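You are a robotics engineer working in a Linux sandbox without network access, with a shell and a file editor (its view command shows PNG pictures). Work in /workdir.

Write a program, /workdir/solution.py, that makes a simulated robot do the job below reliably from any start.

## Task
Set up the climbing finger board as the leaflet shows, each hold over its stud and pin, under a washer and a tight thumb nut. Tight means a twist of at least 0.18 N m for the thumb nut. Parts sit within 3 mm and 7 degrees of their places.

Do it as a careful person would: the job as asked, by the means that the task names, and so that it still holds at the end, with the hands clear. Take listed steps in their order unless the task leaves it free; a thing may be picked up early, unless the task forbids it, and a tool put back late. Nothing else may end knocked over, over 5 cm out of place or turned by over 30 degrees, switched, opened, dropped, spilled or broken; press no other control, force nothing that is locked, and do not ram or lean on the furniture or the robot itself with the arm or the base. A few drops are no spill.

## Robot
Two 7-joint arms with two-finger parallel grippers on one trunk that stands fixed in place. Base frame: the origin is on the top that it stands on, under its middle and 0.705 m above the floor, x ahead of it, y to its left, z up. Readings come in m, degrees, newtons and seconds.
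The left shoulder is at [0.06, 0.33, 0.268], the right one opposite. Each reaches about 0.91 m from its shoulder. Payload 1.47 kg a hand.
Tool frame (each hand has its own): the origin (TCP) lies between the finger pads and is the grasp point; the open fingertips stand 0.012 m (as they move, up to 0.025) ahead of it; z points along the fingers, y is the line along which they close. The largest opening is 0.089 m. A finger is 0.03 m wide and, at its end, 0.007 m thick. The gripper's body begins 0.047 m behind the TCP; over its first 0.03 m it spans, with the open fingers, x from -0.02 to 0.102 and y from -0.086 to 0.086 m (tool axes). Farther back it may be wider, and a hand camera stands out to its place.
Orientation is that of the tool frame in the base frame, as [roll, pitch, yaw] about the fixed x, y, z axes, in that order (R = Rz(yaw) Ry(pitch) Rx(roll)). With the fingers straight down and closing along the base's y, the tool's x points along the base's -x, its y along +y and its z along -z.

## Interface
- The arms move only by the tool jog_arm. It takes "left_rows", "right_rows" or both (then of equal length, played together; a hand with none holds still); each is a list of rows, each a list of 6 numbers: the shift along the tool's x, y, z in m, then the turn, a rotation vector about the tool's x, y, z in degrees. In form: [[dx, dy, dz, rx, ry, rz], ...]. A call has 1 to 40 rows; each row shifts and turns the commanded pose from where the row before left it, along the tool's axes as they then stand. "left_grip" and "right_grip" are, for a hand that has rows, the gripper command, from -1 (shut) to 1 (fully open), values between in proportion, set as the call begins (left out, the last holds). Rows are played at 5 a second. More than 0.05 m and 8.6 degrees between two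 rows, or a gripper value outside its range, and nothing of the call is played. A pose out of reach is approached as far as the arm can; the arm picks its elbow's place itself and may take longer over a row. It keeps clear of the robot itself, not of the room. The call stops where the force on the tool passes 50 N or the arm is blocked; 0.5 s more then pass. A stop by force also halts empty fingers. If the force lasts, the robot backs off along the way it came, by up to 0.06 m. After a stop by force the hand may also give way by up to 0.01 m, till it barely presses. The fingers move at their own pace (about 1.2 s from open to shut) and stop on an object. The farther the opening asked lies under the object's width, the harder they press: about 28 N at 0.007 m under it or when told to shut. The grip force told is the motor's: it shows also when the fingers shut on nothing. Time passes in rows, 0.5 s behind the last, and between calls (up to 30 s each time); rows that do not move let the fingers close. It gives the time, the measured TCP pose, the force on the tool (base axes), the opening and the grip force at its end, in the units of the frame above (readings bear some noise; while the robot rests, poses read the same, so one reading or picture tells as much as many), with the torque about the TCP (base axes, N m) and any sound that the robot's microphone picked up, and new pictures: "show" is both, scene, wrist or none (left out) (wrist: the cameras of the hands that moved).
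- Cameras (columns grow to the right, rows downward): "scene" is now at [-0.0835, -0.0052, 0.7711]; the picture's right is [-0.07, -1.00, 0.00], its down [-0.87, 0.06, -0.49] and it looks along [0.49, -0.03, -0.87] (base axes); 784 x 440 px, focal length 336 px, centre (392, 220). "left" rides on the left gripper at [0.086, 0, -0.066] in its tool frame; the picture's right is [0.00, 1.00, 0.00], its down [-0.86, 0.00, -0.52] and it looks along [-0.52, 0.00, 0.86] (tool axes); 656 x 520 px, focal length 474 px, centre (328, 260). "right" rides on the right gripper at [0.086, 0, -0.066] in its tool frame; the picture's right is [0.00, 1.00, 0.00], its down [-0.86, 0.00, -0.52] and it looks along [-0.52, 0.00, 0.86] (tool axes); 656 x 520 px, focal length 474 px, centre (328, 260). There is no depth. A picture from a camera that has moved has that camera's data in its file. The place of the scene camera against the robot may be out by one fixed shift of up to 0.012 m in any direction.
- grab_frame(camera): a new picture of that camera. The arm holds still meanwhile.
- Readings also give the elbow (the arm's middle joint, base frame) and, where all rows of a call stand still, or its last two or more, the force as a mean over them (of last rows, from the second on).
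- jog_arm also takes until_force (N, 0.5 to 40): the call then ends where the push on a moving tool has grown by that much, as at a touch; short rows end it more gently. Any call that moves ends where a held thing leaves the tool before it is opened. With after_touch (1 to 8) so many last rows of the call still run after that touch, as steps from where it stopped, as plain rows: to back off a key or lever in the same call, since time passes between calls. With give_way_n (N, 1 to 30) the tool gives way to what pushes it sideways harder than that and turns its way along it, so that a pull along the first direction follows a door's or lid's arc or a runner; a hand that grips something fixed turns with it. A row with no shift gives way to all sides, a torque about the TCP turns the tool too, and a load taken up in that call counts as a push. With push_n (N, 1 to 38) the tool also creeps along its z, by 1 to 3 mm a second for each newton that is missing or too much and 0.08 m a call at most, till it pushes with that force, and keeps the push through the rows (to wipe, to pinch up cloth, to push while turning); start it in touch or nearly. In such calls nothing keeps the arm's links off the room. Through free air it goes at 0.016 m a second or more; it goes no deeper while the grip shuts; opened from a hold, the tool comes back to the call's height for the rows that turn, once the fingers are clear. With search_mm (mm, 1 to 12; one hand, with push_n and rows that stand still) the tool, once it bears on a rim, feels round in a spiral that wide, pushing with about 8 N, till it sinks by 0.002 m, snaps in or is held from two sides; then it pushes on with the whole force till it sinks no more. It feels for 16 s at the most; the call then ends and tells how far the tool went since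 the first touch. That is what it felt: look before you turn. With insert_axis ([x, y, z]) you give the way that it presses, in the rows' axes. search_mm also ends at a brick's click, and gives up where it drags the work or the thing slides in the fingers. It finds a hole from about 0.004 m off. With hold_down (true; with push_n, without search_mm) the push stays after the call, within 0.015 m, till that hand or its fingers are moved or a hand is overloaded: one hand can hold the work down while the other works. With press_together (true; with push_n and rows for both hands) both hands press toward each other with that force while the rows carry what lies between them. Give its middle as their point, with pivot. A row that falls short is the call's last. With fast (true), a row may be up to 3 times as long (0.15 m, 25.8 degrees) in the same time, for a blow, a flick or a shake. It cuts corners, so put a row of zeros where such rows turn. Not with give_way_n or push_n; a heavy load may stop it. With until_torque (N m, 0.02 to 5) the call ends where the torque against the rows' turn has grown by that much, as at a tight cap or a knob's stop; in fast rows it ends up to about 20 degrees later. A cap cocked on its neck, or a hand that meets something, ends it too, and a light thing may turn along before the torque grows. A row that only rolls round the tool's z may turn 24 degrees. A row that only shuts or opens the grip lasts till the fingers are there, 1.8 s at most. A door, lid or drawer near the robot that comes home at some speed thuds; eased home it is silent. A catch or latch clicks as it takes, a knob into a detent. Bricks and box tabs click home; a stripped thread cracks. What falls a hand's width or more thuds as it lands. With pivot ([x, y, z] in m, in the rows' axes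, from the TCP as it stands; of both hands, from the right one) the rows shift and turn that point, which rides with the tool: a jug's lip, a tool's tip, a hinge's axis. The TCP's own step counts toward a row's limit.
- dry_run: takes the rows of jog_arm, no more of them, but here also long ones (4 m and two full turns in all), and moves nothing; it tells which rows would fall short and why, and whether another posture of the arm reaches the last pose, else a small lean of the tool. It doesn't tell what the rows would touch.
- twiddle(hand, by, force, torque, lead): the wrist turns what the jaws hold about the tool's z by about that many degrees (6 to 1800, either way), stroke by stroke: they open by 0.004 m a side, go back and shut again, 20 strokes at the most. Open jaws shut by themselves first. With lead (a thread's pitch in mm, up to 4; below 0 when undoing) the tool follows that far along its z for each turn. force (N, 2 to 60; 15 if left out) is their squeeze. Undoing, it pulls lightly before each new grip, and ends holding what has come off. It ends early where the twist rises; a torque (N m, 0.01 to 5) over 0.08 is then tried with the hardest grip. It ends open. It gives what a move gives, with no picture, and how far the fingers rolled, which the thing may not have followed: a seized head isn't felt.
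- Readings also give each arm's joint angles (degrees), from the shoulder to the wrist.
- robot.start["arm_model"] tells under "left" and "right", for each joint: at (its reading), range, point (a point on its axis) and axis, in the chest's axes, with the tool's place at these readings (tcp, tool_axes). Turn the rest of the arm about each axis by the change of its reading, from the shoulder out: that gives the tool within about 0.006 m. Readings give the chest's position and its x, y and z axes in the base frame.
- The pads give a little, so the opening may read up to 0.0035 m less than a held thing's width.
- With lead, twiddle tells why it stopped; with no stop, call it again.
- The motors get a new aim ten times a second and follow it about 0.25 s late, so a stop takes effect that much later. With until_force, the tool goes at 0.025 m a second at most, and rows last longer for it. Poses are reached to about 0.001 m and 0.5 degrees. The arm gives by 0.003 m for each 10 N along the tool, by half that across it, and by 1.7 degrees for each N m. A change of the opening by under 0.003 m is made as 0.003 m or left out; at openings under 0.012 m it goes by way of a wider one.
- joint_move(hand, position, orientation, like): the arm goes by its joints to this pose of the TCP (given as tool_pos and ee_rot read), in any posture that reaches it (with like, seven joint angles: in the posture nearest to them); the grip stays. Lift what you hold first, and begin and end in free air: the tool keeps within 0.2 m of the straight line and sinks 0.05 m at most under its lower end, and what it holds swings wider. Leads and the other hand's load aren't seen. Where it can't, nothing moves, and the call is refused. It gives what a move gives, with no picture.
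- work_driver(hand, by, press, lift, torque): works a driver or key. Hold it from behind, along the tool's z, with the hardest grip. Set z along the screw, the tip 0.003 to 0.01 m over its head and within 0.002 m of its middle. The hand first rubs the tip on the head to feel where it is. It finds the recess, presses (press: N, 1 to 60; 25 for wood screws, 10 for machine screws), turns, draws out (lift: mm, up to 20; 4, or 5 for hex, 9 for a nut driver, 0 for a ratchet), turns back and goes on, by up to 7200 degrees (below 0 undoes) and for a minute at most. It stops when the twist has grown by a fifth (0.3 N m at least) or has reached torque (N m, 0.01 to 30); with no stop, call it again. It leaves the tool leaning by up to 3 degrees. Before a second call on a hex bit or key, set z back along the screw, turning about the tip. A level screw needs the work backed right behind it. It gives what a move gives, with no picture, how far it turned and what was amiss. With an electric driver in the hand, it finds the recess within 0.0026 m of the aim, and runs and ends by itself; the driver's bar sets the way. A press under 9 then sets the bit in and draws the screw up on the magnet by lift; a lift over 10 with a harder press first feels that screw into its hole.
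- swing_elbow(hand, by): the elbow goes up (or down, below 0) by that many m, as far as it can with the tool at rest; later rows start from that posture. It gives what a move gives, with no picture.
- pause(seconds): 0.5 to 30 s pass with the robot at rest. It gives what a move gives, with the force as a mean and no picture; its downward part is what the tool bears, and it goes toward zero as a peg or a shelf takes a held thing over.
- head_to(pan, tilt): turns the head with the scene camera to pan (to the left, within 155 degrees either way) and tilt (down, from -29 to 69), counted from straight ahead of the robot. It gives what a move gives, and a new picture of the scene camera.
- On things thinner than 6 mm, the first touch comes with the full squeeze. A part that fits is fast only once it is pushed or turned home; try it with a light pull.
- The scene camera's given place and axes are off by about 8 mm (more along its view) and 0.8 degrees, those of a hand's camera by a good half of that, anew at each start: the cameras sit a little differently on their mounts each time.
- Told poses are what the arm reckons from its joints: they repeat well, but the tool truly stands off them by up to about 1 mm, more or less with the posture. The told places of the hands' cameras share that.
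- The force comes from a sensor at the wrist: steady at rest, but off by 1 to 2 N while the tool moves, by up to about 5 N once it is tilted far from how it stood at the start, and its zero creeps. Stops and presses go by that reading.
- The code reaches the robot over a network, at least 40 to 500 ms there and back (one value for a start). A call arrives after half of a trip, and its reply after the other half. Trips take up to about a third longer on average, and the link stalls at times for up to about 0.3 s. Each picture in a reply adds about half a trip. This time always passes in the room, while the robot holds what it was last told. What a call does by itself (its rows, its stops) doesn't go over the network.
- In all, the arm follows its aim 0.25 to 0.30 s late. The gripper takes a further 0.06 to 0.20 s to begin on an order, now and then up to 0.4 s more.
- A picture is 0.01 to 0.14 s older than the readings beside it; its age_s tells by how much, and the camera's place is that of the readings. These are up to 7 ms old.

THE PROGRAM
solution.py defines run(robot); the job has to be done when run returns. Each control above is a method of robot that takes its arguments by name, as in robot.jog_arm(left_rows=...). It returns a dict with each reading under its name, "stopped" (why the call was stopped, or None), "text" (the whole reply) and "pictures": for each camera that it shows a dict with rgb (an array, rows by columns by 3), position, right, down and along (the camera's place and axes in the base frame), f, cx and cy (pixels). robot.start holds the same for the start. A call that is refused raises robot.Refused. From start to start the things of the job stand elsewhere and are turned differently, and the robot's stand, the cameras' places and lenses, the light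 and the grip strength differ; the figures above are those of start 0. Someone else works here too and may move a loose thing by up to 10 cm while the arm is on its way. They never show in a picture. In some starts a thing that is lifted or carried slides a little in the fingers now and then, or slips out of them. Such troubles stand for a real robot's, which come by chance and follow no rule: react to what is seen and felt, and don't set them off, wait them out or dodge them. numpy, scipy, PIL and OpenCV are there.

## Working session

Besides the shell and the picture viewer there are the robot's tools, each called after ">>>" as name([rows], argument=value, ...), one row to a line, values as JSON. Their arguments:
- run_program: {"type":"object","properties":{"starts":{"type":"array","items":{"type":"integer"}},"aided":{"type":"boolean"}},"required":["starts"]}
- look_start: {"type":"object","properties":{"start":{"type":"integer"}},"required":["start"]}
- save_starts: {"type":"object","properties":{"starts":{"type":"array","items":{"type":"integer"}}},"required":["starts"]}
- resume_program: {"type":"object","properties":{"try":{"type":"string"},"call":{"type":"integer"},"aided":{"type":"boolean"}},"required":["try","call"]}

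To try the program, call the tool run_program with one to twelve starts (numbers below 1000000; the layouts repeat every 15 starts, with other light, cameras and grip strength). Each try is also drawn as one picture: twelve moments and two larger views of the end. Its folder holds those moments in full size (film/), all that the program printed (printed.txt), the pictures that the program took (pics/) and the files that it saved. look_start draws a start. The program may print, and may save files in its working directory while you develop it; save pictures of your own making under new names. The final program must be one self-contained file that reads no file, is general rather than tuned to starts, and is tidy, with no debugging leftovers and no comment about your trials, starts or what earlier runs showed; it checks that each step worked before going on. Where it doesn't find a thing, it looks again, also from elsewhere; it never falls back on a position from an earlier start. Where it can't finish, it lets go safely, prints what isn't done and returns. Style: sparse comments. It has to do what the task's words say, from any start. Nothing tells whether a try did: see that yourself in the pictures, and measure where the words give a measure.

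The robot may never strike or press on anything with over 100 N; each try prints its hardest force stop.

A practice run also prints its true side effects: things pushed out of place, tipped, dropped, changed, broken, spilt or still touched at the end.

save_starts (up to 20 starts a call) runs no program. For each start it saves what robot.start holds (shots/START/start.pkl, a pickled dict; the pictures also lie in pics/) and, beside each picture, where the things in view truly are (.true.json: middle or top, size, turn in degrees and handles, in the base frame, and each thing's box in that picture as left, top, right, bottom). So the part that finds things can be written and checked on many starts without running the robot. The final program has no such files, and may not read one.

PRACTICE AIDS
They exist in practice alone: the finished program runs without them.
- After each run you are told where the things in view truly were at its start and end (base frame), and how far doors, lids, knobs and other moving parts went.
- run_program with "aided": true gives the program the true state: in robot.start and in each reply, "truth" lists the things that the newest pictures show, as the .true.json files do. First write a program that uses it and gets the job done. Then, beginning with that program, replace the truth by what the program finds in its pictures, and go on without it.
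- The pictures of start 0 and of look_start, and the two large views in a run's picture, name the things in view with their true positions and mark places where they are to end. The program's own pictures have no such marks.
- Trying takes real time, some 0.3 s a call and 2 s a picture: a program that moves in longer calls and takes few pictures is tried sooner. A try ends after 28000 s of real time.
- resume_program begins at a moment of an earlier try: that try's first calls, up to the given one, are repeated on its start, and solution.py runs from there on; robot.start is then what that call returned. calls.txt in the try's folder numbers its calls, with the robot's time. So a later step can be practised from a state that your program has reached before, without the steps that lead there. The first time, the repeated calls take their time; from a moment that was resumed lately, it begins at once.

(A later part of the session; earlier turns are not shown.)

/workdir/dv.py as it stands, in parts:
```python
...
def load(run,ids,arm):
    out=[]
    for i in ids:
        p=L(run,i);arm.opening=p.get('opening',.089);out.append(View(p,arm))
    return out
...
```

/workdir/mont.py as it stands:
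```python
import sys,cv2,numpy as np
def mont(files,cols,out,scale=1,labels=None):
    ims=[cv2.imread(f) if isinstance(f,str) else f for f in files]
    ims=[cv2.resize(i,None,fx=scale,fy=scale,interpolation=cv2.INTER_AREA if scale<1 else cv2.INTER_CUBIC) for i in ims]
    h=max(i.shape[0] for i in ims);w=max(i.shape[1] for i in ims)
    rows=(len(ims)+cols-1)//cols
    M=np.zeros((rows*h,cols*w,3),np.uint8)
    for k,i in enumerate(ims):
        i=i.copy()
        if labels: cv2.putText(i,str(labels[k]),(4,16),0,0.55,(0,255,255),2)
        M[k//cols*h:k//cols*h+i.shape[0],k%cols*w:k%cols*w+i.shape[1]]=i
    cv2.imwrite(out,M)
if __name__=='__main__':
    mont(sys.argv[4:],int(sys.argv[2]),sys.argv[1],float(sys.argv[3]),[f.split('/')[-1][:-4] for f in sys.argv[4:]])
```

>>> run_program(starts=[138,139,140,141,142,143,144,145,146,147], aided=false)

```text
start 138: the program ran to its end; ended at 1629 s after 692 calls; force stops 0; side effects: none; picture: runs/047_start138/film.png
truly, at the start (base frame, m): red climbing hold middle [0.253, -0.106, 0.02], turned 53.0 degrees; thick washer middle [0.683, 0.148, 0.018], turned 45.0 degrees; blue climbing hold middle [0.278, -0.263, 0.02], turned 132.0 degrees; thick washer middle [0.724, 0.19, 0.018], turned 45.0 degrees; thick washer middle [0.765, 0.231, 0.018], turned 45.0 degrees; thick washer middle [0.806, 0.272, 0.018], turned 45.0 degrees; dark finger rung middle [0.175, -0.069, 0.019], turned 45.0 degrees; pale finger rung middle [0.092, -0.071, 0.016], turned 45.0 degrees; climbing peg middle [0.509, 0.297, 0.044], turned 129.0 degrees; climbing peg middle [0.786, 0.321, 0.044], turned 144.0 degrees; climbing peg middle [0.657, 0.346, 0.044], turned -132.0 degrees; thumb nut middle [0.658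, 0.108, 0.01], turned -78.0 degrees; thumb nut middle [0.63, 0.187, 0.017], turned 108.0 degrees; thumb nut middle [0.583, 0.247, 0.017], turned 169.0 degrees; thumb nut middle [0.563, 0.348, 0.017], turned 41.0 degrees; finger board leaflet middle [0.239, 0.27, 0.133], turned 45.0 degrees
truly, at the end (base frame, m): red climbing hold middle [0.294, 0.055, 0.037], turned 45.0 degrees; thick washer middle [0.3, 0.049, 0.05], turned 27.0 degrees; blue climbing hold middle [0.45, 0.206, 0.037], turned 135.0 degrees; thick washer middle [0.454, 0.212, 0.05], turned 57.0 degrees; yellow climbing hold middle [0.382, -0.022, 0.037], turned -45.0 degrees; thick washer middle [0.377, -0.027, 0.05], turned 29.0 degrees; green climbing hold middle [0.533, 0.134, 0.037], turned -135.0 degrees; thick washer middle [0.529, 0.138, 0.05], turned 60.0 degrees; dark finger rung middle [0.359, 0.148, 0.036], turned -135.0 degrees; pale finger rung middle [0.396, 0.111, 0.033], turned 46.0 degrees; climbing peg middle [0.439, 0.069, 0.041], turned 115.0 degrees; climbing peg middle [0.5, 0.065, 0.041], turned 159.0 degrees; climbing peg middle [0.443, 0.008, 0.041], turned -117.0 degrees; thumb nut middle [0.529, 0.138, 0.06], turned -92.0 degrees; thumb nut middle [0.377, -0.027, 0.06], turned 86.0 degrees; thumb nut middle [0.454, 0.211, 0.06], turned 148.0 degrees
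truly, parts that move: coffee mill crank turns from 0 (shut) to 360 (open) degrees: 0 at the start, 0 to 0 on the way, 0 at the end; coffee mill drawer slides from 0 (shut) to 75 (open) mm: 0 at the start, 0 to 0 on the way, 0 at the end

start 139: the program ran to its end; ended at 1663 s after 688 calls; force stops 0; side effects: none; picture: runs/047_start139/film.png
truly, at the start (base frame, m): red climbing hold middle [0.253, -0.106, 0.02], turned 53.0 degrees; thick washer middle [0.683, 0.148, 0.018], turned 45.0 degrees; blue climbing hold middle [0.239, -0.344, 0.02], turned 77.0 degrees; thick washer middle [0.724, 0.19, 0.018], turned 45.0 degrees; yellow climbing hold middle [0.166, -0.187, 0.02], turned 45.0 degrees; thick washer middle [0.765, 0.231, 0.018], turned 45.0 degrees; green climbing hold middle [0.319, -0.218, 0.02], turned -162.0 degrees; thick washer middle [0.806, 0.272, 0.018], turned 45.0 degrees; dark finger rung middle [0.175, -0.069, 0.019], turned 45.0 degrees; pale finger rung middle [0.262, -0.272, 0.016], turned 135.0 degrees; climbing peg middle [0.61, 0.274, 0.044], turned 11.0 degrees; climbing peg middle [0.701, 0.284, 0.044], turned 174.0 degrees; climbing peg middle [0.493, 0.33, 0.044], turned 44.0 degrees; thumb nut middle [0.798, 0.168, 0.014], turned -137.0 degrees; thumb nut middle [0.756, 0.143, 0.01], turned 69.0 degrees; thumb nut middle [0.605, 0.457, 0.017], turned 140.0 degrees
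truly, at the end (base frame, m): red climbing hold middle [0.294, 0.056, 0.037], turned 45.0 degrees; blue climbing hold middle [0.45, 0.206, 0.037], turned 135.0 degrees; thick washer middle [0.455, 0.212, 0.05], turned 74.0 degrees; yellow climbing hold middle [0.383, -0.02, 0.037], turned -45.0 degrees; thick washer middle [0.377, -0.027, 0.05], turned 29.0 degrees; green climbing hold middle [0.533, 0.134, 0.037], turned -135.0 degrees; thick washer middle [0.53, 0.138, 0.05], turned 56.0 degrees; dark finger rung middle [0.36, 0.148, 0.036], turned 45.0 degrees; pale finger rung middle [0.396, 0.112, 0.033], turned -135.0 degrees; climbing peg middle [0.443, 0.009, 0.041], turned -5.0 degrees; climbing peg middle [0.5, 0.066, 0.041], turned 159.0 degrees; climbing peg middle [0.439, 0.07, 0.041], turned 29.0 degrees; thumb nut middle [0.529, 0.137, 0.06], turned -91.0 degrees; thumb nut middle [0.377, -0.026, 0.06], turned 54.0 degrees; thumb nut middle [0.3, 0.05, 0.06], turned 115.0 degrees; thumb nut middle [0.455, 0.212, 0.06], turned -68.0 degrees

start 140: the program ran to its end; ended at 1750 s after 662 calls; force stops 0; side effects: none; picture: runs/047_start140/film.png
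truly, at the start (base frame, m): red climbing hold middle [0.243, -0.082, 0.02], turned 136.0 degrees; thick washer middle [0.683, 0.148, 0.018], turned 45.0 degrees; blue climbing hold middle [0.185, -0.277, 0.02], turned -38.0 degrees; thick washer middle [0.724, 0.19, 0.018], turned 45.0 degrees; yellow climbing hold middle [0.166, -0.187, 0.02], turned 45.0 degrees; thick washer middle [0.765, 0.231, 0.018], turned 45.0 degrees; green climbing hold middle [0.313, -0.28, 0.02], turned 105.0 degrees; thick washer middle [0.806, 0.272, 0.018], turned 45.0 degrees; dark finger rung middle [0.175, -0.069, 0.019], turned 45.0 degrees; pale finger rung middle [0.072, -0.116, 0.016], turned -126.0 degrees; climbing peg middle [0.71, 0.413, 0.044], turned -41.0 degrees; climbing peg middle [0.556, 0.357, 0.044], turned 27.0 degrees; climbing peg middle [0.635, 0.441, 0.044], turned 4.0 degrees; thumb nut middle [0.666, 0.331, 0.017], turned -85.0 degrees; thumb nut middle [0.632, 0.365, 0.017], turned 39.0 degrees; thumb nut middle [0.782, 0.361, 0.01], turned -132.0 degrees
truly, at the end (base frame, m): red climbing hold middle [0.294, 0.057, 0.037], turned 45.0 degrees; thick washer middle [0.301, 0.05, 0.05], turned 31.0 degrees; blue climbing hold middle [0.451, 0.207, 0.037], turned 135.0 degrees; thick washer middle [0.455, 0.212, 0.05], turned 32.0 degrees; yellow climbing hold middle [0.382, -0.021, 0.037], turned -46.0 degrees; thick washer middle [0.376, -0.026, 0.05], turned 26.0 degrees; green climbing hold middle [0.533, 0.134, 0.037], turned -135.0 degrees; thick washer middle [0.53, 0.137, 0.05], turned 30.0 degrees; dark finger rung middle [0.36, 0.149, 0.036], turned 45.0 degrees; pale finger rung middle [0.397, 0.112, 0.033], turned -135.0 degrees;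 climbing peg middle [0.499, 0.066, 0.041], turned -55.0 degrees; climbing peg middle [0.439, 0.07, 0.041], turned 12.0 degrees; climbing peg middle [0.443, 0.009, 0.041], turned -11.0 degrees; thumb nut middle [0.455, 0.212, 0.06], turned -88.0 degrees; thumb nut middle [0.3, 0.05, 0.06], turned 33.0 degrees; thumb nut middle [0.377, -0.026, 0.06], turned -155.0 degrees
truly, parts that move: coffee mill crank turns from 0 (shut) to 360 (open) degrees: 0 at the start, 0 to 0 on the way, 0 at the end

start 141: the program ran to its end; ended at 1979 s after 711 calls; force stops 0; side effects: none; picture: runs/047_start141/film.png
truly, at the start (base frame, m): red climbing hold middle [0.212, -0.029, 0.02], turned 150.0 degrees; thick washer middle [0.683, 0.148, 0.018], turned 45.0 degrees; blue climbing hold middle [0.333, -0.246, 0.02], turned 114.0 degrees; thick washer middle [0.724, 0.19, 0.018], turned 45.0 degrees; yellow climbing hold middle [0.166, -0.187, 0.02], turned 45.0 degrees; thick washer middle [0.765, 0.231, 0.018], turned 45.0 degrees; green climbing hold middle [0.413, -0.191, 0.019], turned -149.0 degrees; thick washer middle [0.806, 0.272, 0.018], turned 45.0 degrees; dark finger rung middle [0.122, -0.132, 0.019], turned 62.0 degrees; pale finger rung middle [0.092, -0.071, 0.016], turned 45.0 degrees; climbing peg middle [0.585, 0.327, 0.044], turned -147.0 degrees; climbing peg middle [0.783, 0.308, 0.044], turned 168.0 degrees; climbing peg middle [0.641, 0.446, 0.044], turned 75.0 degrees; thumb nut middle [0.611, 0.266, 0.017], turned 11.0 degrees; thumb nut middle [0.559, 0.238, 0.017], turned -33.0 degrees; thumb nut middle [0.791, 0.183, 0.013], turned -125.0 degrees
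truly, at the end (base frame, m): red climbing hold middle [0.291, 0.058, 0.037], turned 44.0 degrees; thick washer middle [0.298, 0.051, 0.05], turned 26.0 degrees; blue climbing hold middle [0.45, 0.206, 0.037], turned 134.0 degrees; thick washer middle [0.454, 0.211, 0.05], turned 27.0 degrees; yellow climbing hold middle [0.38, -0.02, 0.037], turned -46.0 degrees; thick washer middle [0.374, -0.026, 0.05], turned 27.0 degrees; green climbing hold middle [0.532, 0.133, 0.037], turned -136.0 degrees; thick washer middle [0.528, 0.136, 0.05], turned 29.0 degrees; dark finger rung middle [0.358, 0.149, 0.036], turned -136.0 degrees; pale finger rung middle [0.395, 0.112, 0.033], turned 45.0 degrees; climbing peg middle [0.437, 0.069, 0.041], turned -162.0 degrees; climbing peg middle [0.497, 0.064, 0.041], turned 152.0 degrees; climbing peg middle [0.44, 0.009, 0.041], turned 60.0 degrees; thumb nut middle [0.455, 0.211, 0.06], turned -4.0 degrees; thumb nut middle [0.298, 0.051, 0.06], turned -33.0 degrees; thumb nut middle [0.528, 0.136, 0.06], turned -93.0 degrees
truly, parts that move: coffee mill drawer slides from 0 (shut) to 75 (open) mm: 0 at the start, 0 to 0 on the way, 0 at the end; coffee mill crank turns from 0 (shut) to 360 (open) degrees: 0 at the start, 0 to 0 on the way, 0 at the end

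start 142: the program ran to its end; ended at 1841 s after 732 calls; force stops 0; side effects: none; picture: runs/047_start142/film.png
truly, at the start (base frame, m): thick washer middle [0.683, 0.148, 0.018], turned 45.0 degrees; blue climbing hold middle [0.281, -0.265, 0.02], turned -63.0 degrees; thick washer middle [0.724, 0.19, 0.018], turned 45.0 degrees; yellow climbing hold middle [0.166, -0.187, 0.02], turned 45.0 degrees; thick washer middle [0.765, 0.231, 0.018], turned 45.0 degrees; green climbing hold middle [0.389, -0.211, 0.02], turned -170.0 degrees; thick washer middle [0.806, 0.272, 0.018], turned 45.0 degrees; dark finger rung middle [0.062, -0.186, 0.017], turned 66.0 degrees; pale finger rung middle [0.145, -0.069, 0.016], turned -125.0 degrees; climbing peg middle [0.574, 0.518, 0.012], turned 47.0 degrees; climbing peg middle [0.593, 0.398, 0.044], turned 30.0 degrees; climbing peg middle [0.589, 0.313, 0.044], turned 112.0 degrees; thumb nut middle [0.822, 0.214, 0.013], turned 68.0 degrees; thumb nut middle [0.488, 0.331, 0.017], turned 17.0 degrees; thumb nut middle [0.719, 0.419, 0.013], turned 62.0 degrees; thumb nut middle [0.648, 0.118, 0.01], turned 146.0 degrees
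truly, at the end (base frame, m): red climbing hold middle [0.295, 0.056, 0.037], turned 45.0 degrees; blue climbing hold middle [0.451, 0.206, 0.037], turned 135.0 degrees; thick washer middle [0.456, 0.212, 0.05], turned 60.0 degrees; yellow climbing hold middle [0.383, -0.02, 0.037], turned -45.0 degrees; green climbing hold middle [0.534, 0.133, 0.037], turned -135.0 degrees; thick washer middle [0.53, 0.137, 0.05], turned 56.0 degrees; dark finger rung middle [0.361, 0.149, 0.036], turned -135.0 degrees; pale finger rung middle [0.397, 0.112, 0.033], turned -135.0 degrees; climbing peg middle [0.501, 0.065, 0.041], turned -54.0 degrees; climbing peg middle [0.443, 0.009, 0.041], turned 15.0 degrees; climbing peg middle [0.439, 0.07, 0.041], turned 98.0 degrees; thumb nut middle [0.53, 0.137, 0.06], turned 80.0 degrees; thumb nut middle [0.301, 0.05, 0.06], turned -9.0 degrees; thumb nut middle [0.377, -0.026, 0.06], turned 31.0 degrees; thumb nut middle [0.456, 0.212, 0.06], turned 144.0 degrees; coffee dripper middle [0.616, 0.767, 0.159], turned -55.0 degrees
truly, parts that move: coffee mill drawer slides from 0 (shut) to 75 (open) mm: 0 at the start, 0 to 0 on the way, 0 at the end

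start 143: the program ran to its end; ended at 1726 s after 740 calls; force stops 0; side effects: none; picture: runs/047_start143/film.png
truly, at the start (base frame, m): red climbing hold middle [0.253, -0.106, 0.02], turned 53.0 degrees; thick washer middle [0.683, 0.148, 0.018], turned 45.0 degrees; blue climbing hold middle [0.228, -0.236, 0.02], turned -56.0 degrees; thick washer middle [0.724, 0.19, 0.018], turned 45.0 degrees; yellow climbing hold middle [0.166, -0.187, 0.02], turned 45.0 degrees; thick washer middle [0.765, 0.231, 0.018], turned 45.0 degrees; green climbing hold middle [0.377, -0.212, 0.02], turned -150.0 degrees; thick washer middle [0.806, 0.272, 0.018], turned 45.0 degrees; dark finger rung middle [0.175, -0.069, 0.019], turned 45.0 degrees; pale finger rung middle [0.081, -0.136, 0.016], turned 171.0 degrees; climbing peg middle [0.753, 0.432, 0.012], turned -44.0 degrees; climbing peg middle [0.652, 0.335, 0.044], turned 17.0 degrees; climbing peg middle [0.599, 0.155, 0.034], turned -60.0 degrees; thumb nut middle [0.615, 0.492, 0.017], turned -116.0 degrees; thumb nut middle [0.71, 0.097, 0.01], turned -33.0 degrees; thumb nut middle [0.625, 0.291, 0.017], turned -75.0 degrees
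truly, at the end (base frame, m): red climbing hold middle [0.293, 0.058, 0.037], turned 44.0 degrees; blue climbing hold middle [0.45, 0.208, 0.037], turned 134.0 degrees; thick washer middle [0.455, 0.211, 0.05], turned 33.0 degrees; yellow climbing hold middle [0.381, -0.021, 0.037], turned -46.0 degrees; thick washer middle [0.375, -0.026, 0.05], turned 55.0 degrees; green climbing hold middle [0.533, 0.133, 0.037], turned -135.0 degrees; thick washer middle [0.528, 0.137, 0.05], turned 29.0 degrees; dark finger rung middle [0.359, 0.15, 0.036], turned 45.0 degrees; pale finger rung middle [0.396, 0.113, 0.033], turned -136.0 degrees; climbing peg middle [0.499, 0.065, 0.041], turned -64.0 degrees; climbing peg middle [0.438, 0.07, 0.041], turned 2.0 degrees; climbing peg middle [0.441, 0.009, 0.041], turned 86.0 degrees; thumb nut middle [0.375, -0.026, 0.06], turned -125.0 degrees; thumb nut middle [0.529, 0.137, 0.06], turned -34.0 degrees; thumb nut middle [0.455, 0.212, 0.06], turned -95.0 degrees; thumb nut middle [0.299, 0.051, 0.06], turned -65.0 degrees

start 144: the program ran to its end; ended at 2054 s after 766 calls; force stops 0; side effects: none; picture: runs/047_start144/film.png
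truly, at the start (base frame, m): red climbing hold middle [0.231, -0.107, 0.02], turned -141.0 degrees; thick washer middle [0.683, 0.148, 0.018], turned 45.0 degrees; blue climbing hold middle [0.272, -0.298, 0.02], turned 118.0 degrees; thick washer middle [0.724, 0.19, 0.018], turned 45.0 degrees; yellow climbing hold middle [0.166, -0.187, 0.02], turned 45.0 degrees; thick washer middle [0.765, 0.231, 0.018], turned 45.0 degrees; green climbing hold middle [0.307, -0.194, 0.02], turned 62.0 degrees; thick washer middle [0.806, 0.272, 0.018], turned 45.0 degrees; dark finger rung middle [0.131, -0.136, 0.019], turned -136.0 degrees; pale finger rung middle [0.092, -0.071, 0.016], turned 45.0 degrees; climbing peg middle [0.568, 0.388, 0.044], turned -76.0 degrees; climbing peg middle [0.463, 0.284, 0.035], turned 0.0 degrees; climbing peg middle [0.632, 0.3, 0.044], turned -107.0 degrees; thumb nut middle [0.771, 0.367, 0.013], turned 119.0 degrees; thumb nut middle [0.516, 0.346, 0.017], turned 166.0 degrees; thumb nut middle [0.619, 0.436, 0.017], turned 57.0 degrees
truly, at the end (base frame, m): red climbing hold middle [0.293, 0.053, 0.037], turned 45.0 degrees; blue climbing hold middle [0.449, 0.205, 0.037], turned 135.0 degrees; thick washer middle [0.454, 0.209, 0.05], turned 26.0 degrees; yellow climbing hold middle [0.382, -0.024, 0.037], turned -45.0 degrees; thick washer middle [0.377, -0.029, 0.05], turned 30.0 degrees; green climbing hold middle [0.532, 0.131, 0.037], turned -135.0 degrees; thick washer middle [0.529, 0.135, 0.05], turned 58.0 degrees; dark finger rung middle [0.359, 0.146, 0.036], turned -135.0 degrees; pale finger rung middle [0.395, 0.109, 0.033], turned 46.0 degrees; climbing peg middle [0.438, 0.067, 0.041], turned -92.0 degrees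; climbing peg middle [0.443, 0.006, 0.041], turned -3.0 degrees; climbing peg middle [0.499, 0.063, 0.041], turned -93.0 degrees; thumb nut middle [0.529, 0.135, 0.06], turned 85.0 degrees; thumb nut middle [0.3, 0.047, 0.06], turned 147.0 degrees; thumb nut middle [0.454, 0.209, 0.06], turned 56.0 degrees; thumb nut middle [0.377, -0.029, 0.06], turned 86.0 degrees

start 145: the program ran to its end; ended at 1795 s after 673 calls; force stops 0; side effects: none; picture: runs/047_start145/film.png
truly, at the start (base frame, m): red climbing hold middle [0.231, -0.04, 0.02], turned -55.0 degrees; thick washer middle [0.694, 0.14, 0.018], turned 45.0 degrees; blue climbing hold middle [0.035, -0.171, 0.017], turned 149.0 degrees; thick washer middle [0.735, 0.182, 0.018], turned 45.0 degrees; yellow climbing hold middle [0.166, -0.187, 0.02], turned 45.0 degrees; thick washer middle [0.776, 0.223, 0.018], turned 45.0 degrees; green climbing hold middle [0.373, -0.2, 0.02], turned -152.0 degrees; thick washer middle [0.817, 0.264, 0.018], turned 45.0 degrees; dark finger rung middle [0.27, -0.249, 0.019], turned -30.0 degrees; pale finger rung middle [0.182, -0.278, 0.016], turned -128.0 degrees; climbing peg middle [0.634, 0.387, 0.044], turned -85.0 degrees; climbing peg middle [0.573, 0.389, 0.044], turned 41.0 degrees; climbing peg middle [0.766, 0.355, 0.044], turned 144.0 degrees; thumb nut middle [0.637, 0.471, 0.017], turned 25.0 degrees; thumb nut middle [0.612, 0.257, 0.017], turned 153.0 degrees; thumb nut middle [0.502, 0.304, 0.017], turned 69.0 degrees
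truly, at the end (base frame, m): red climbing hold middle [0.294, 0.056, 0.037], turned 45.0 degrees; thick washer middle [0.301, 0.05, 0.05], turned 30.0 degrees; blue climbing hold middle [0.45, 0.207, 0.037], turned 135.0 degrees; thick washer middle [0.456, 0.212, 0.05], turned 28.0 degrees; yellow climbing hold middle [0.383, -0.021, 0.037], turned -45.0 degrees; thick washer middle [0.378, -0.026, 0.05], turned 29.0 degrees; green climbing hold middle [0.533, 0.135, 0.037], turned -135.0 degrees; thick washer middle [0.53, 0.138, 0.05], turned 27.0 degrees; dark finger rung middle [0.36, 0.149, 0.036], turned 45.0 degrees; pale finger rung middle [0.397, 0.113, 0.033], turned 45.0 degrees; climbing peg middle [0.444, 0.01, 0.041], turned -99.0 degrees; climbing peg middle [0.439, 0.071, 0.041], turned 26.0 degrees; climbing peg middle [0.5, 0.066, 0.041], turned 130.0 degrees; thumb nut middle [0.377, -0.026, 0.06], turned 26.0 degrees; thumb nut middle [0.455, 0.212, 0.06], turned 154.0 degrees; thumb nut middle [0.301, 0.05, 0.06], turned 56.0 degrees

start 146: the program ran to its end; ended at 1755 s after 695 calls; force stops 0; side effects: none; picture: runs/047_start146/film.png
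truly, at the start (base frame, m): red climbing hold middle [0.235, -0.106, 0.02], turned 103.0 degrees; thick washer middle [0.683, 0.148, 0.018], turned 45.0 degrees; blue climbing hold middle [0.268, -0.311, 0.02], turned 97.0 degrees; thick washer middle [0.724, 0.19, 0.018], turned 45.0 degrees; yellow climbing hold middle [0.166, -0.187, 0.02], turned 45.0 degrees; thick washer middle [0.765, 0.231, 0.018], turned 45.0 degrees; green climbing hold middle [0.357, -0.228, 0.02], turned 5.0 degrees; thick washer middle [0.806, 0.272, 0.018], turned 45.0 degrees; dark finger rung middle [0.126, -0.045, 0.019], turned 146.0 degrees; pale finger rung middle [0.074, -0.143, 0.016], turned -109.0 degrees; climbing peg middle [0.578, 0.455, 0.044], turned -28.0 degrees; climbing peg middle [0.632, 0.365, 0.044], turned -104.0 degrees; climbing peg middle [0.505, 0.281, 0.044], turned 4.0 degrees; thumb nut middle [0.682, 0.302, 0.017], turned 93.0 degrees; thumb nut middle [0.631, 0.156, 0.017], turned 128.0 degrees; thumb nut middle [0.711, 0.364, 0.017], turned -18.0 degrees
truly, at the end (base frame, m): red climbing hold middle [0.293, 0.056, 0.037], turned 44.0 degrees; thick washer middle [0.3, 0.049, 0.05], turned 31.0 degrees; blue climbing hold middle [0.45, 0.205, 0.037], turned 135.0 degrees; thick washer middle [0.454, 0.211, 0.05], turned 28.0 degrees; yellow climbing hold middle [0.382, -0.022, 0.037], turned -45.0 degrees; thick washer middle [0.376, -0.028, 0.05], turned 32.0 degrees; green climbing hold middle [0.533, 0.133, 0.037], turned -135.0 degrees; thick washer middle [0.528, 0.136, 0.05], turned 57.0 degrees; dark finger rung middle [0.359, 0.148, 0.036], turned -135.0 degrees; pale finger rung middle [0.396, 0.111, 0.033], turned -135.0 degrees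; climbing peg middle [0.442, 0.008, 0.041], turned -43.0 degrees; climbing peg middle [0.499, 0.065, 0.041], turned -118.0 degrees; climbing peg middle [0.438, 0.069, 0.041], turned -11.0 degrees; thumb nut middle [0.455, 0.211, 0.06], turned 86.0 degrees; thumb nut middle [0.299, 0.049, 0.06], turned 63.0 degrees; thumb nut middle [0.376, -0.027, 0.06], turned -33.0 degrees

start 147: the program ran to its end; ended at 1856 s after 712 calls; force stops 0; side effects: none; picture: runs/047_start147/film.png
truly, at the start (base frame, m): red climbing hold middle [0.253, -0.106, 0.02], turned 53.0 degrees; thick washer middle [0.683, 0.148, 0.018], turned 45.0 degrees; blue climbing hold middle [0.427, -0.171, 0.017], turned -122.0 degrees; thick washer middle [0.724, 0.19, 0.018], turned 45.0 degrees; yellow climbing hold middle [0.166, -0.187, 0.02], turned 45.0 degrees; thick washer middle [0.765, 0.231, 0.018], turned 45.0 degrees; green climbing hold middle [0.336, -0.237, 0.02], turned -74.0 degrees; thick washer middle [0.806, 0.272, 0.018], turned 45.0 degrees; dark finger rung middle [0.085, -0.13, 0.019], turned 98.0 degrees; pale finger rung middle [0.223, -0.327, 0.016], turned 126.0 degrees; climbing peg middle [0.605, 0.483, 0.044], turned -110.0 degrees; climbing peg middle [0.636, 0.358, 0.044], turned -107.0 degrees; climbing peg middle [0.759, 0.308, 0.044], turned -107.0 degrees; thumb nut middle [0.61, 0.247, 0.017], turned 115.0 degrees; thumb nut middle [0.677, 0.284, 0.017], turned -152.0 degrees; thumb nut middle [0.741, 0.128, 0.01], turned -1.0 degrees
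truly, at the end (base frame, m): red climbing hold middle [0.293, 0.056, 0.037], turned 45.0 degrees; thick washer middle [0.3, 0.05, 0.05], turned 31.0 degrees; blue climbing hold middle [0.451, 0.206, 0.037], turned 135.0 degrees; thick washer middle [0.455, 0.211, 0.05], turned 18.0 degrees; yellow climbing hold middle [0.382, -0.021, 0.037], turned -45.0 degrees; thick washer middle [0.375, -0.027, 0.05], turned 31.0 degrees; green climbing hold middle [0.533, 0.133, 0.037], turned -135.0 degrees; thick washer middle [0.529, 0.137, 0.05], turned 58.0 degrees; dark finger rung middle [0.359, 0.149, 0.036], turned -135.0 degrees; pale finger rung middle [0.396, 0.112, 0.033], turned 45.0 degrees; climbing peg middle [0.499, 0.065, 0.041], turned 116.0 degrees; climbing peg middle [0.438, 0.069, 0.041], turned -117.0 degrees; climbing peg middle [0.443, 0.008, 0.041], turned -121.0 degrees; thumb nut middle [0.455, 0.211, 0.06], turned 88.0 degrees; thumb nut middle [0.376, -0.027, 0.06], turned -153.0 degrees; thumb nut middle [0.529, 0.137, 0.06], turned 0.0 degrees
```

```bash
cd /workdir; cmp solution.py final.py && cmp solution.py runs/047_start138/solution.py && echo "solution = final = tried"; grep -nE "open\(|pickle|truth|imread|imwrite" solution.py; for s in $(seq 138 147); do echo "$s printed: [$(cat runs/047_start$s/printed.txt)]"; done; python - <<'E'
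import json,glob,cv2,numpy as np
from mont import mont
ax=np.array([1,1,0])/2**.5;ay=np.array([-1,1,0])/2**.5
studs=[(.300,.050),(.455,.211),(.377,-.027),(.529,.137)]
ims=[];lab=[]
for s in range(138,148):
    L=[l.split() for l in open(f'runs/047_start{s}/calls.txt')]
    tw=[int(l[0]) for l in L if l[3]=='twiddle'];g=[]
    for n in tw:
        if g and n-g[-1][-1]<3: g[-1].append(n)
        else: g.append([n])
    print(s,[(x[0],len(x)) for x in g])
    fs=[f for f in sorted(glob.glob(f'runs/047_start{s}/pics/*.png'))[3:] if 'scene' not in f][-9:]
    for x,y in studs:
        best=None
        for f in fs:
            j=json.load(open(f[:-4]+'.json'));p,r,d,a=(np.array(j[k]) for k in('position','right','down','along'))
            Q=np.array([x,y,.055])-p;z=Q@a;u=j['cx']+j['f']*(Q@r)/z;v=j['cy']+j['f']*(Q@d)/z
            if z>0 and 45<u<611 and 45<v<(300 if not 250<u<400 else 440):
                tilt=np.degrees(np.arccos(-Q[2]/np.linalg.norm(Q)))
                if not best or tilt>best[0]: best=tilt,f,u,v,.04*j['f']/z
        if not best: ims.append(np.zeros((190,190,3),np.uint8));lab.append(str(s));continue
        _,f,u,v,h=best;M=np.array([[95/h,0,95-u*95/h],[0,95/h,95-v*95/h]])
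        ims.append(cv2.warpAffine(cv2.imread(f),M,(190,190),flags=cv2.INTER_CUBIC));lab.append(str(s))
order=[4*k+i for i in range(4) for k in range(10)]
mont([ims[k] for k in order],10,'v/a.png',1,[lab[k] for k in order])
E
```

```text
solution = final = tried
138 printed: []
139 printed: []
140 printed: []
141 printed: []
142 printed: []
143 printed: []
144 printed: []
145 printed: []
146 printed: []
147 printed: []
138 [(427, 5), (468, 5), (510, 5), (560, 5)]
139 [(424, 5), (472, 5), (516, 5), (599, 5)]
140 [(430, 5), (465, 5), (521, 5), (579, 5)]
141 [(439, 5), (477, 5), (530, 5), (604, 5)]
142 [(423, 5), (467, 5), (519, 5), (588, 5)]
143 [(414, 5), (449, 5), (486, 5), (538, 5)]
144 [(543, 5), (578, 5), (636, 5), (683, 5)]
145 [(436, 5), (475, 5), (519, 5), (569, 5)]
146 [(441, 5), (493, 5), (550, 5), (608, 5)]
147 [(427, 7), (469, 5), (521, 9), (582, 5)]
```

View /workdir/v/a.png

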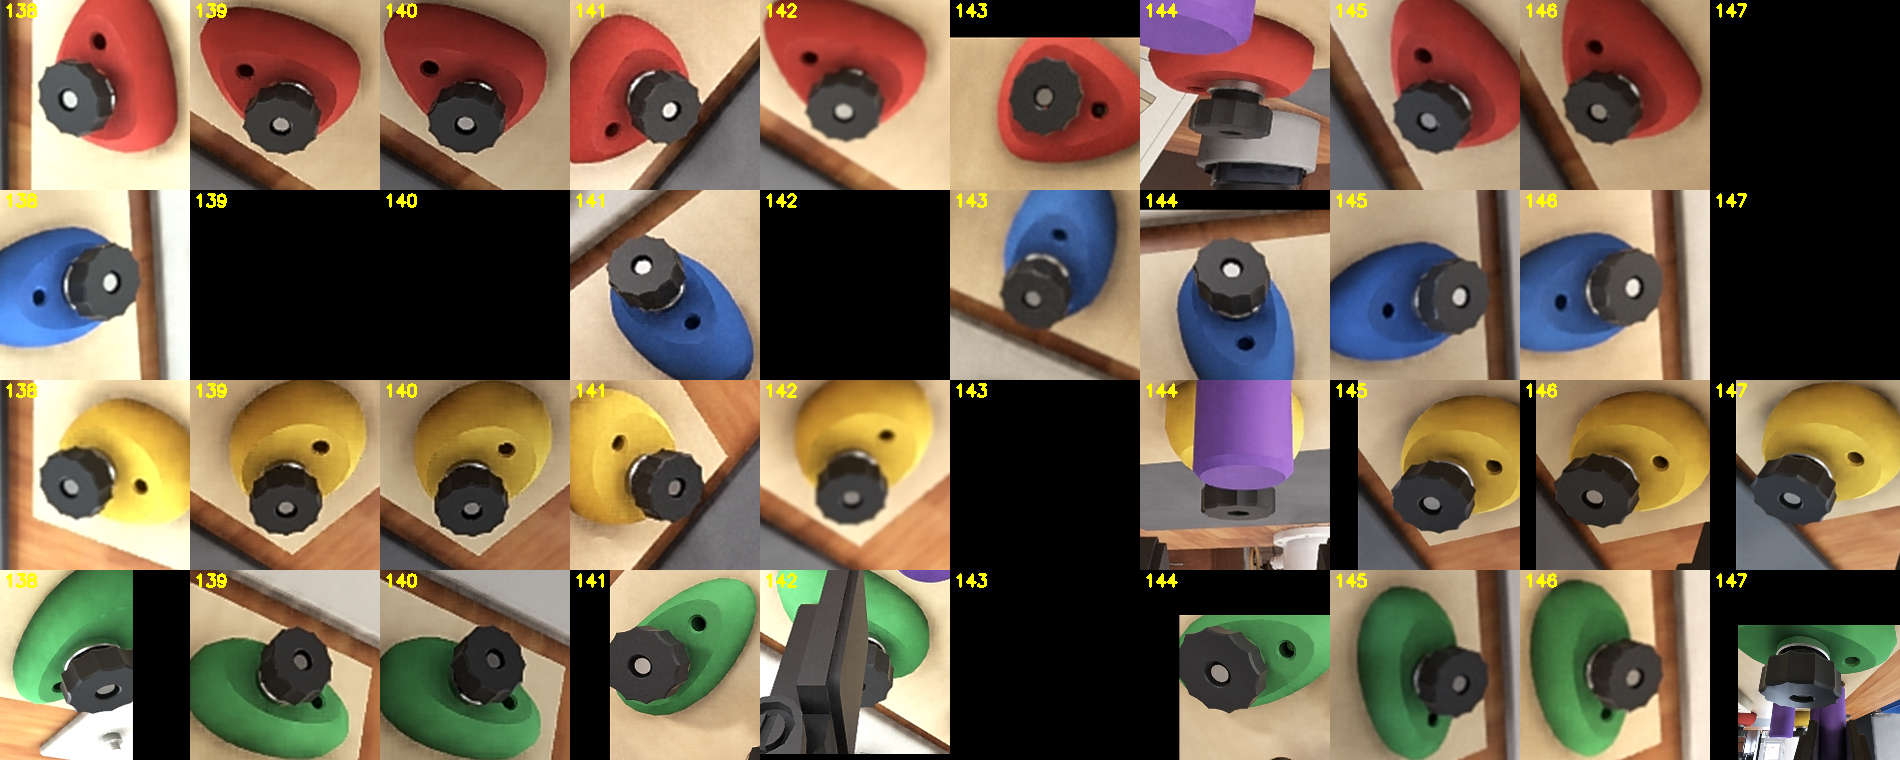

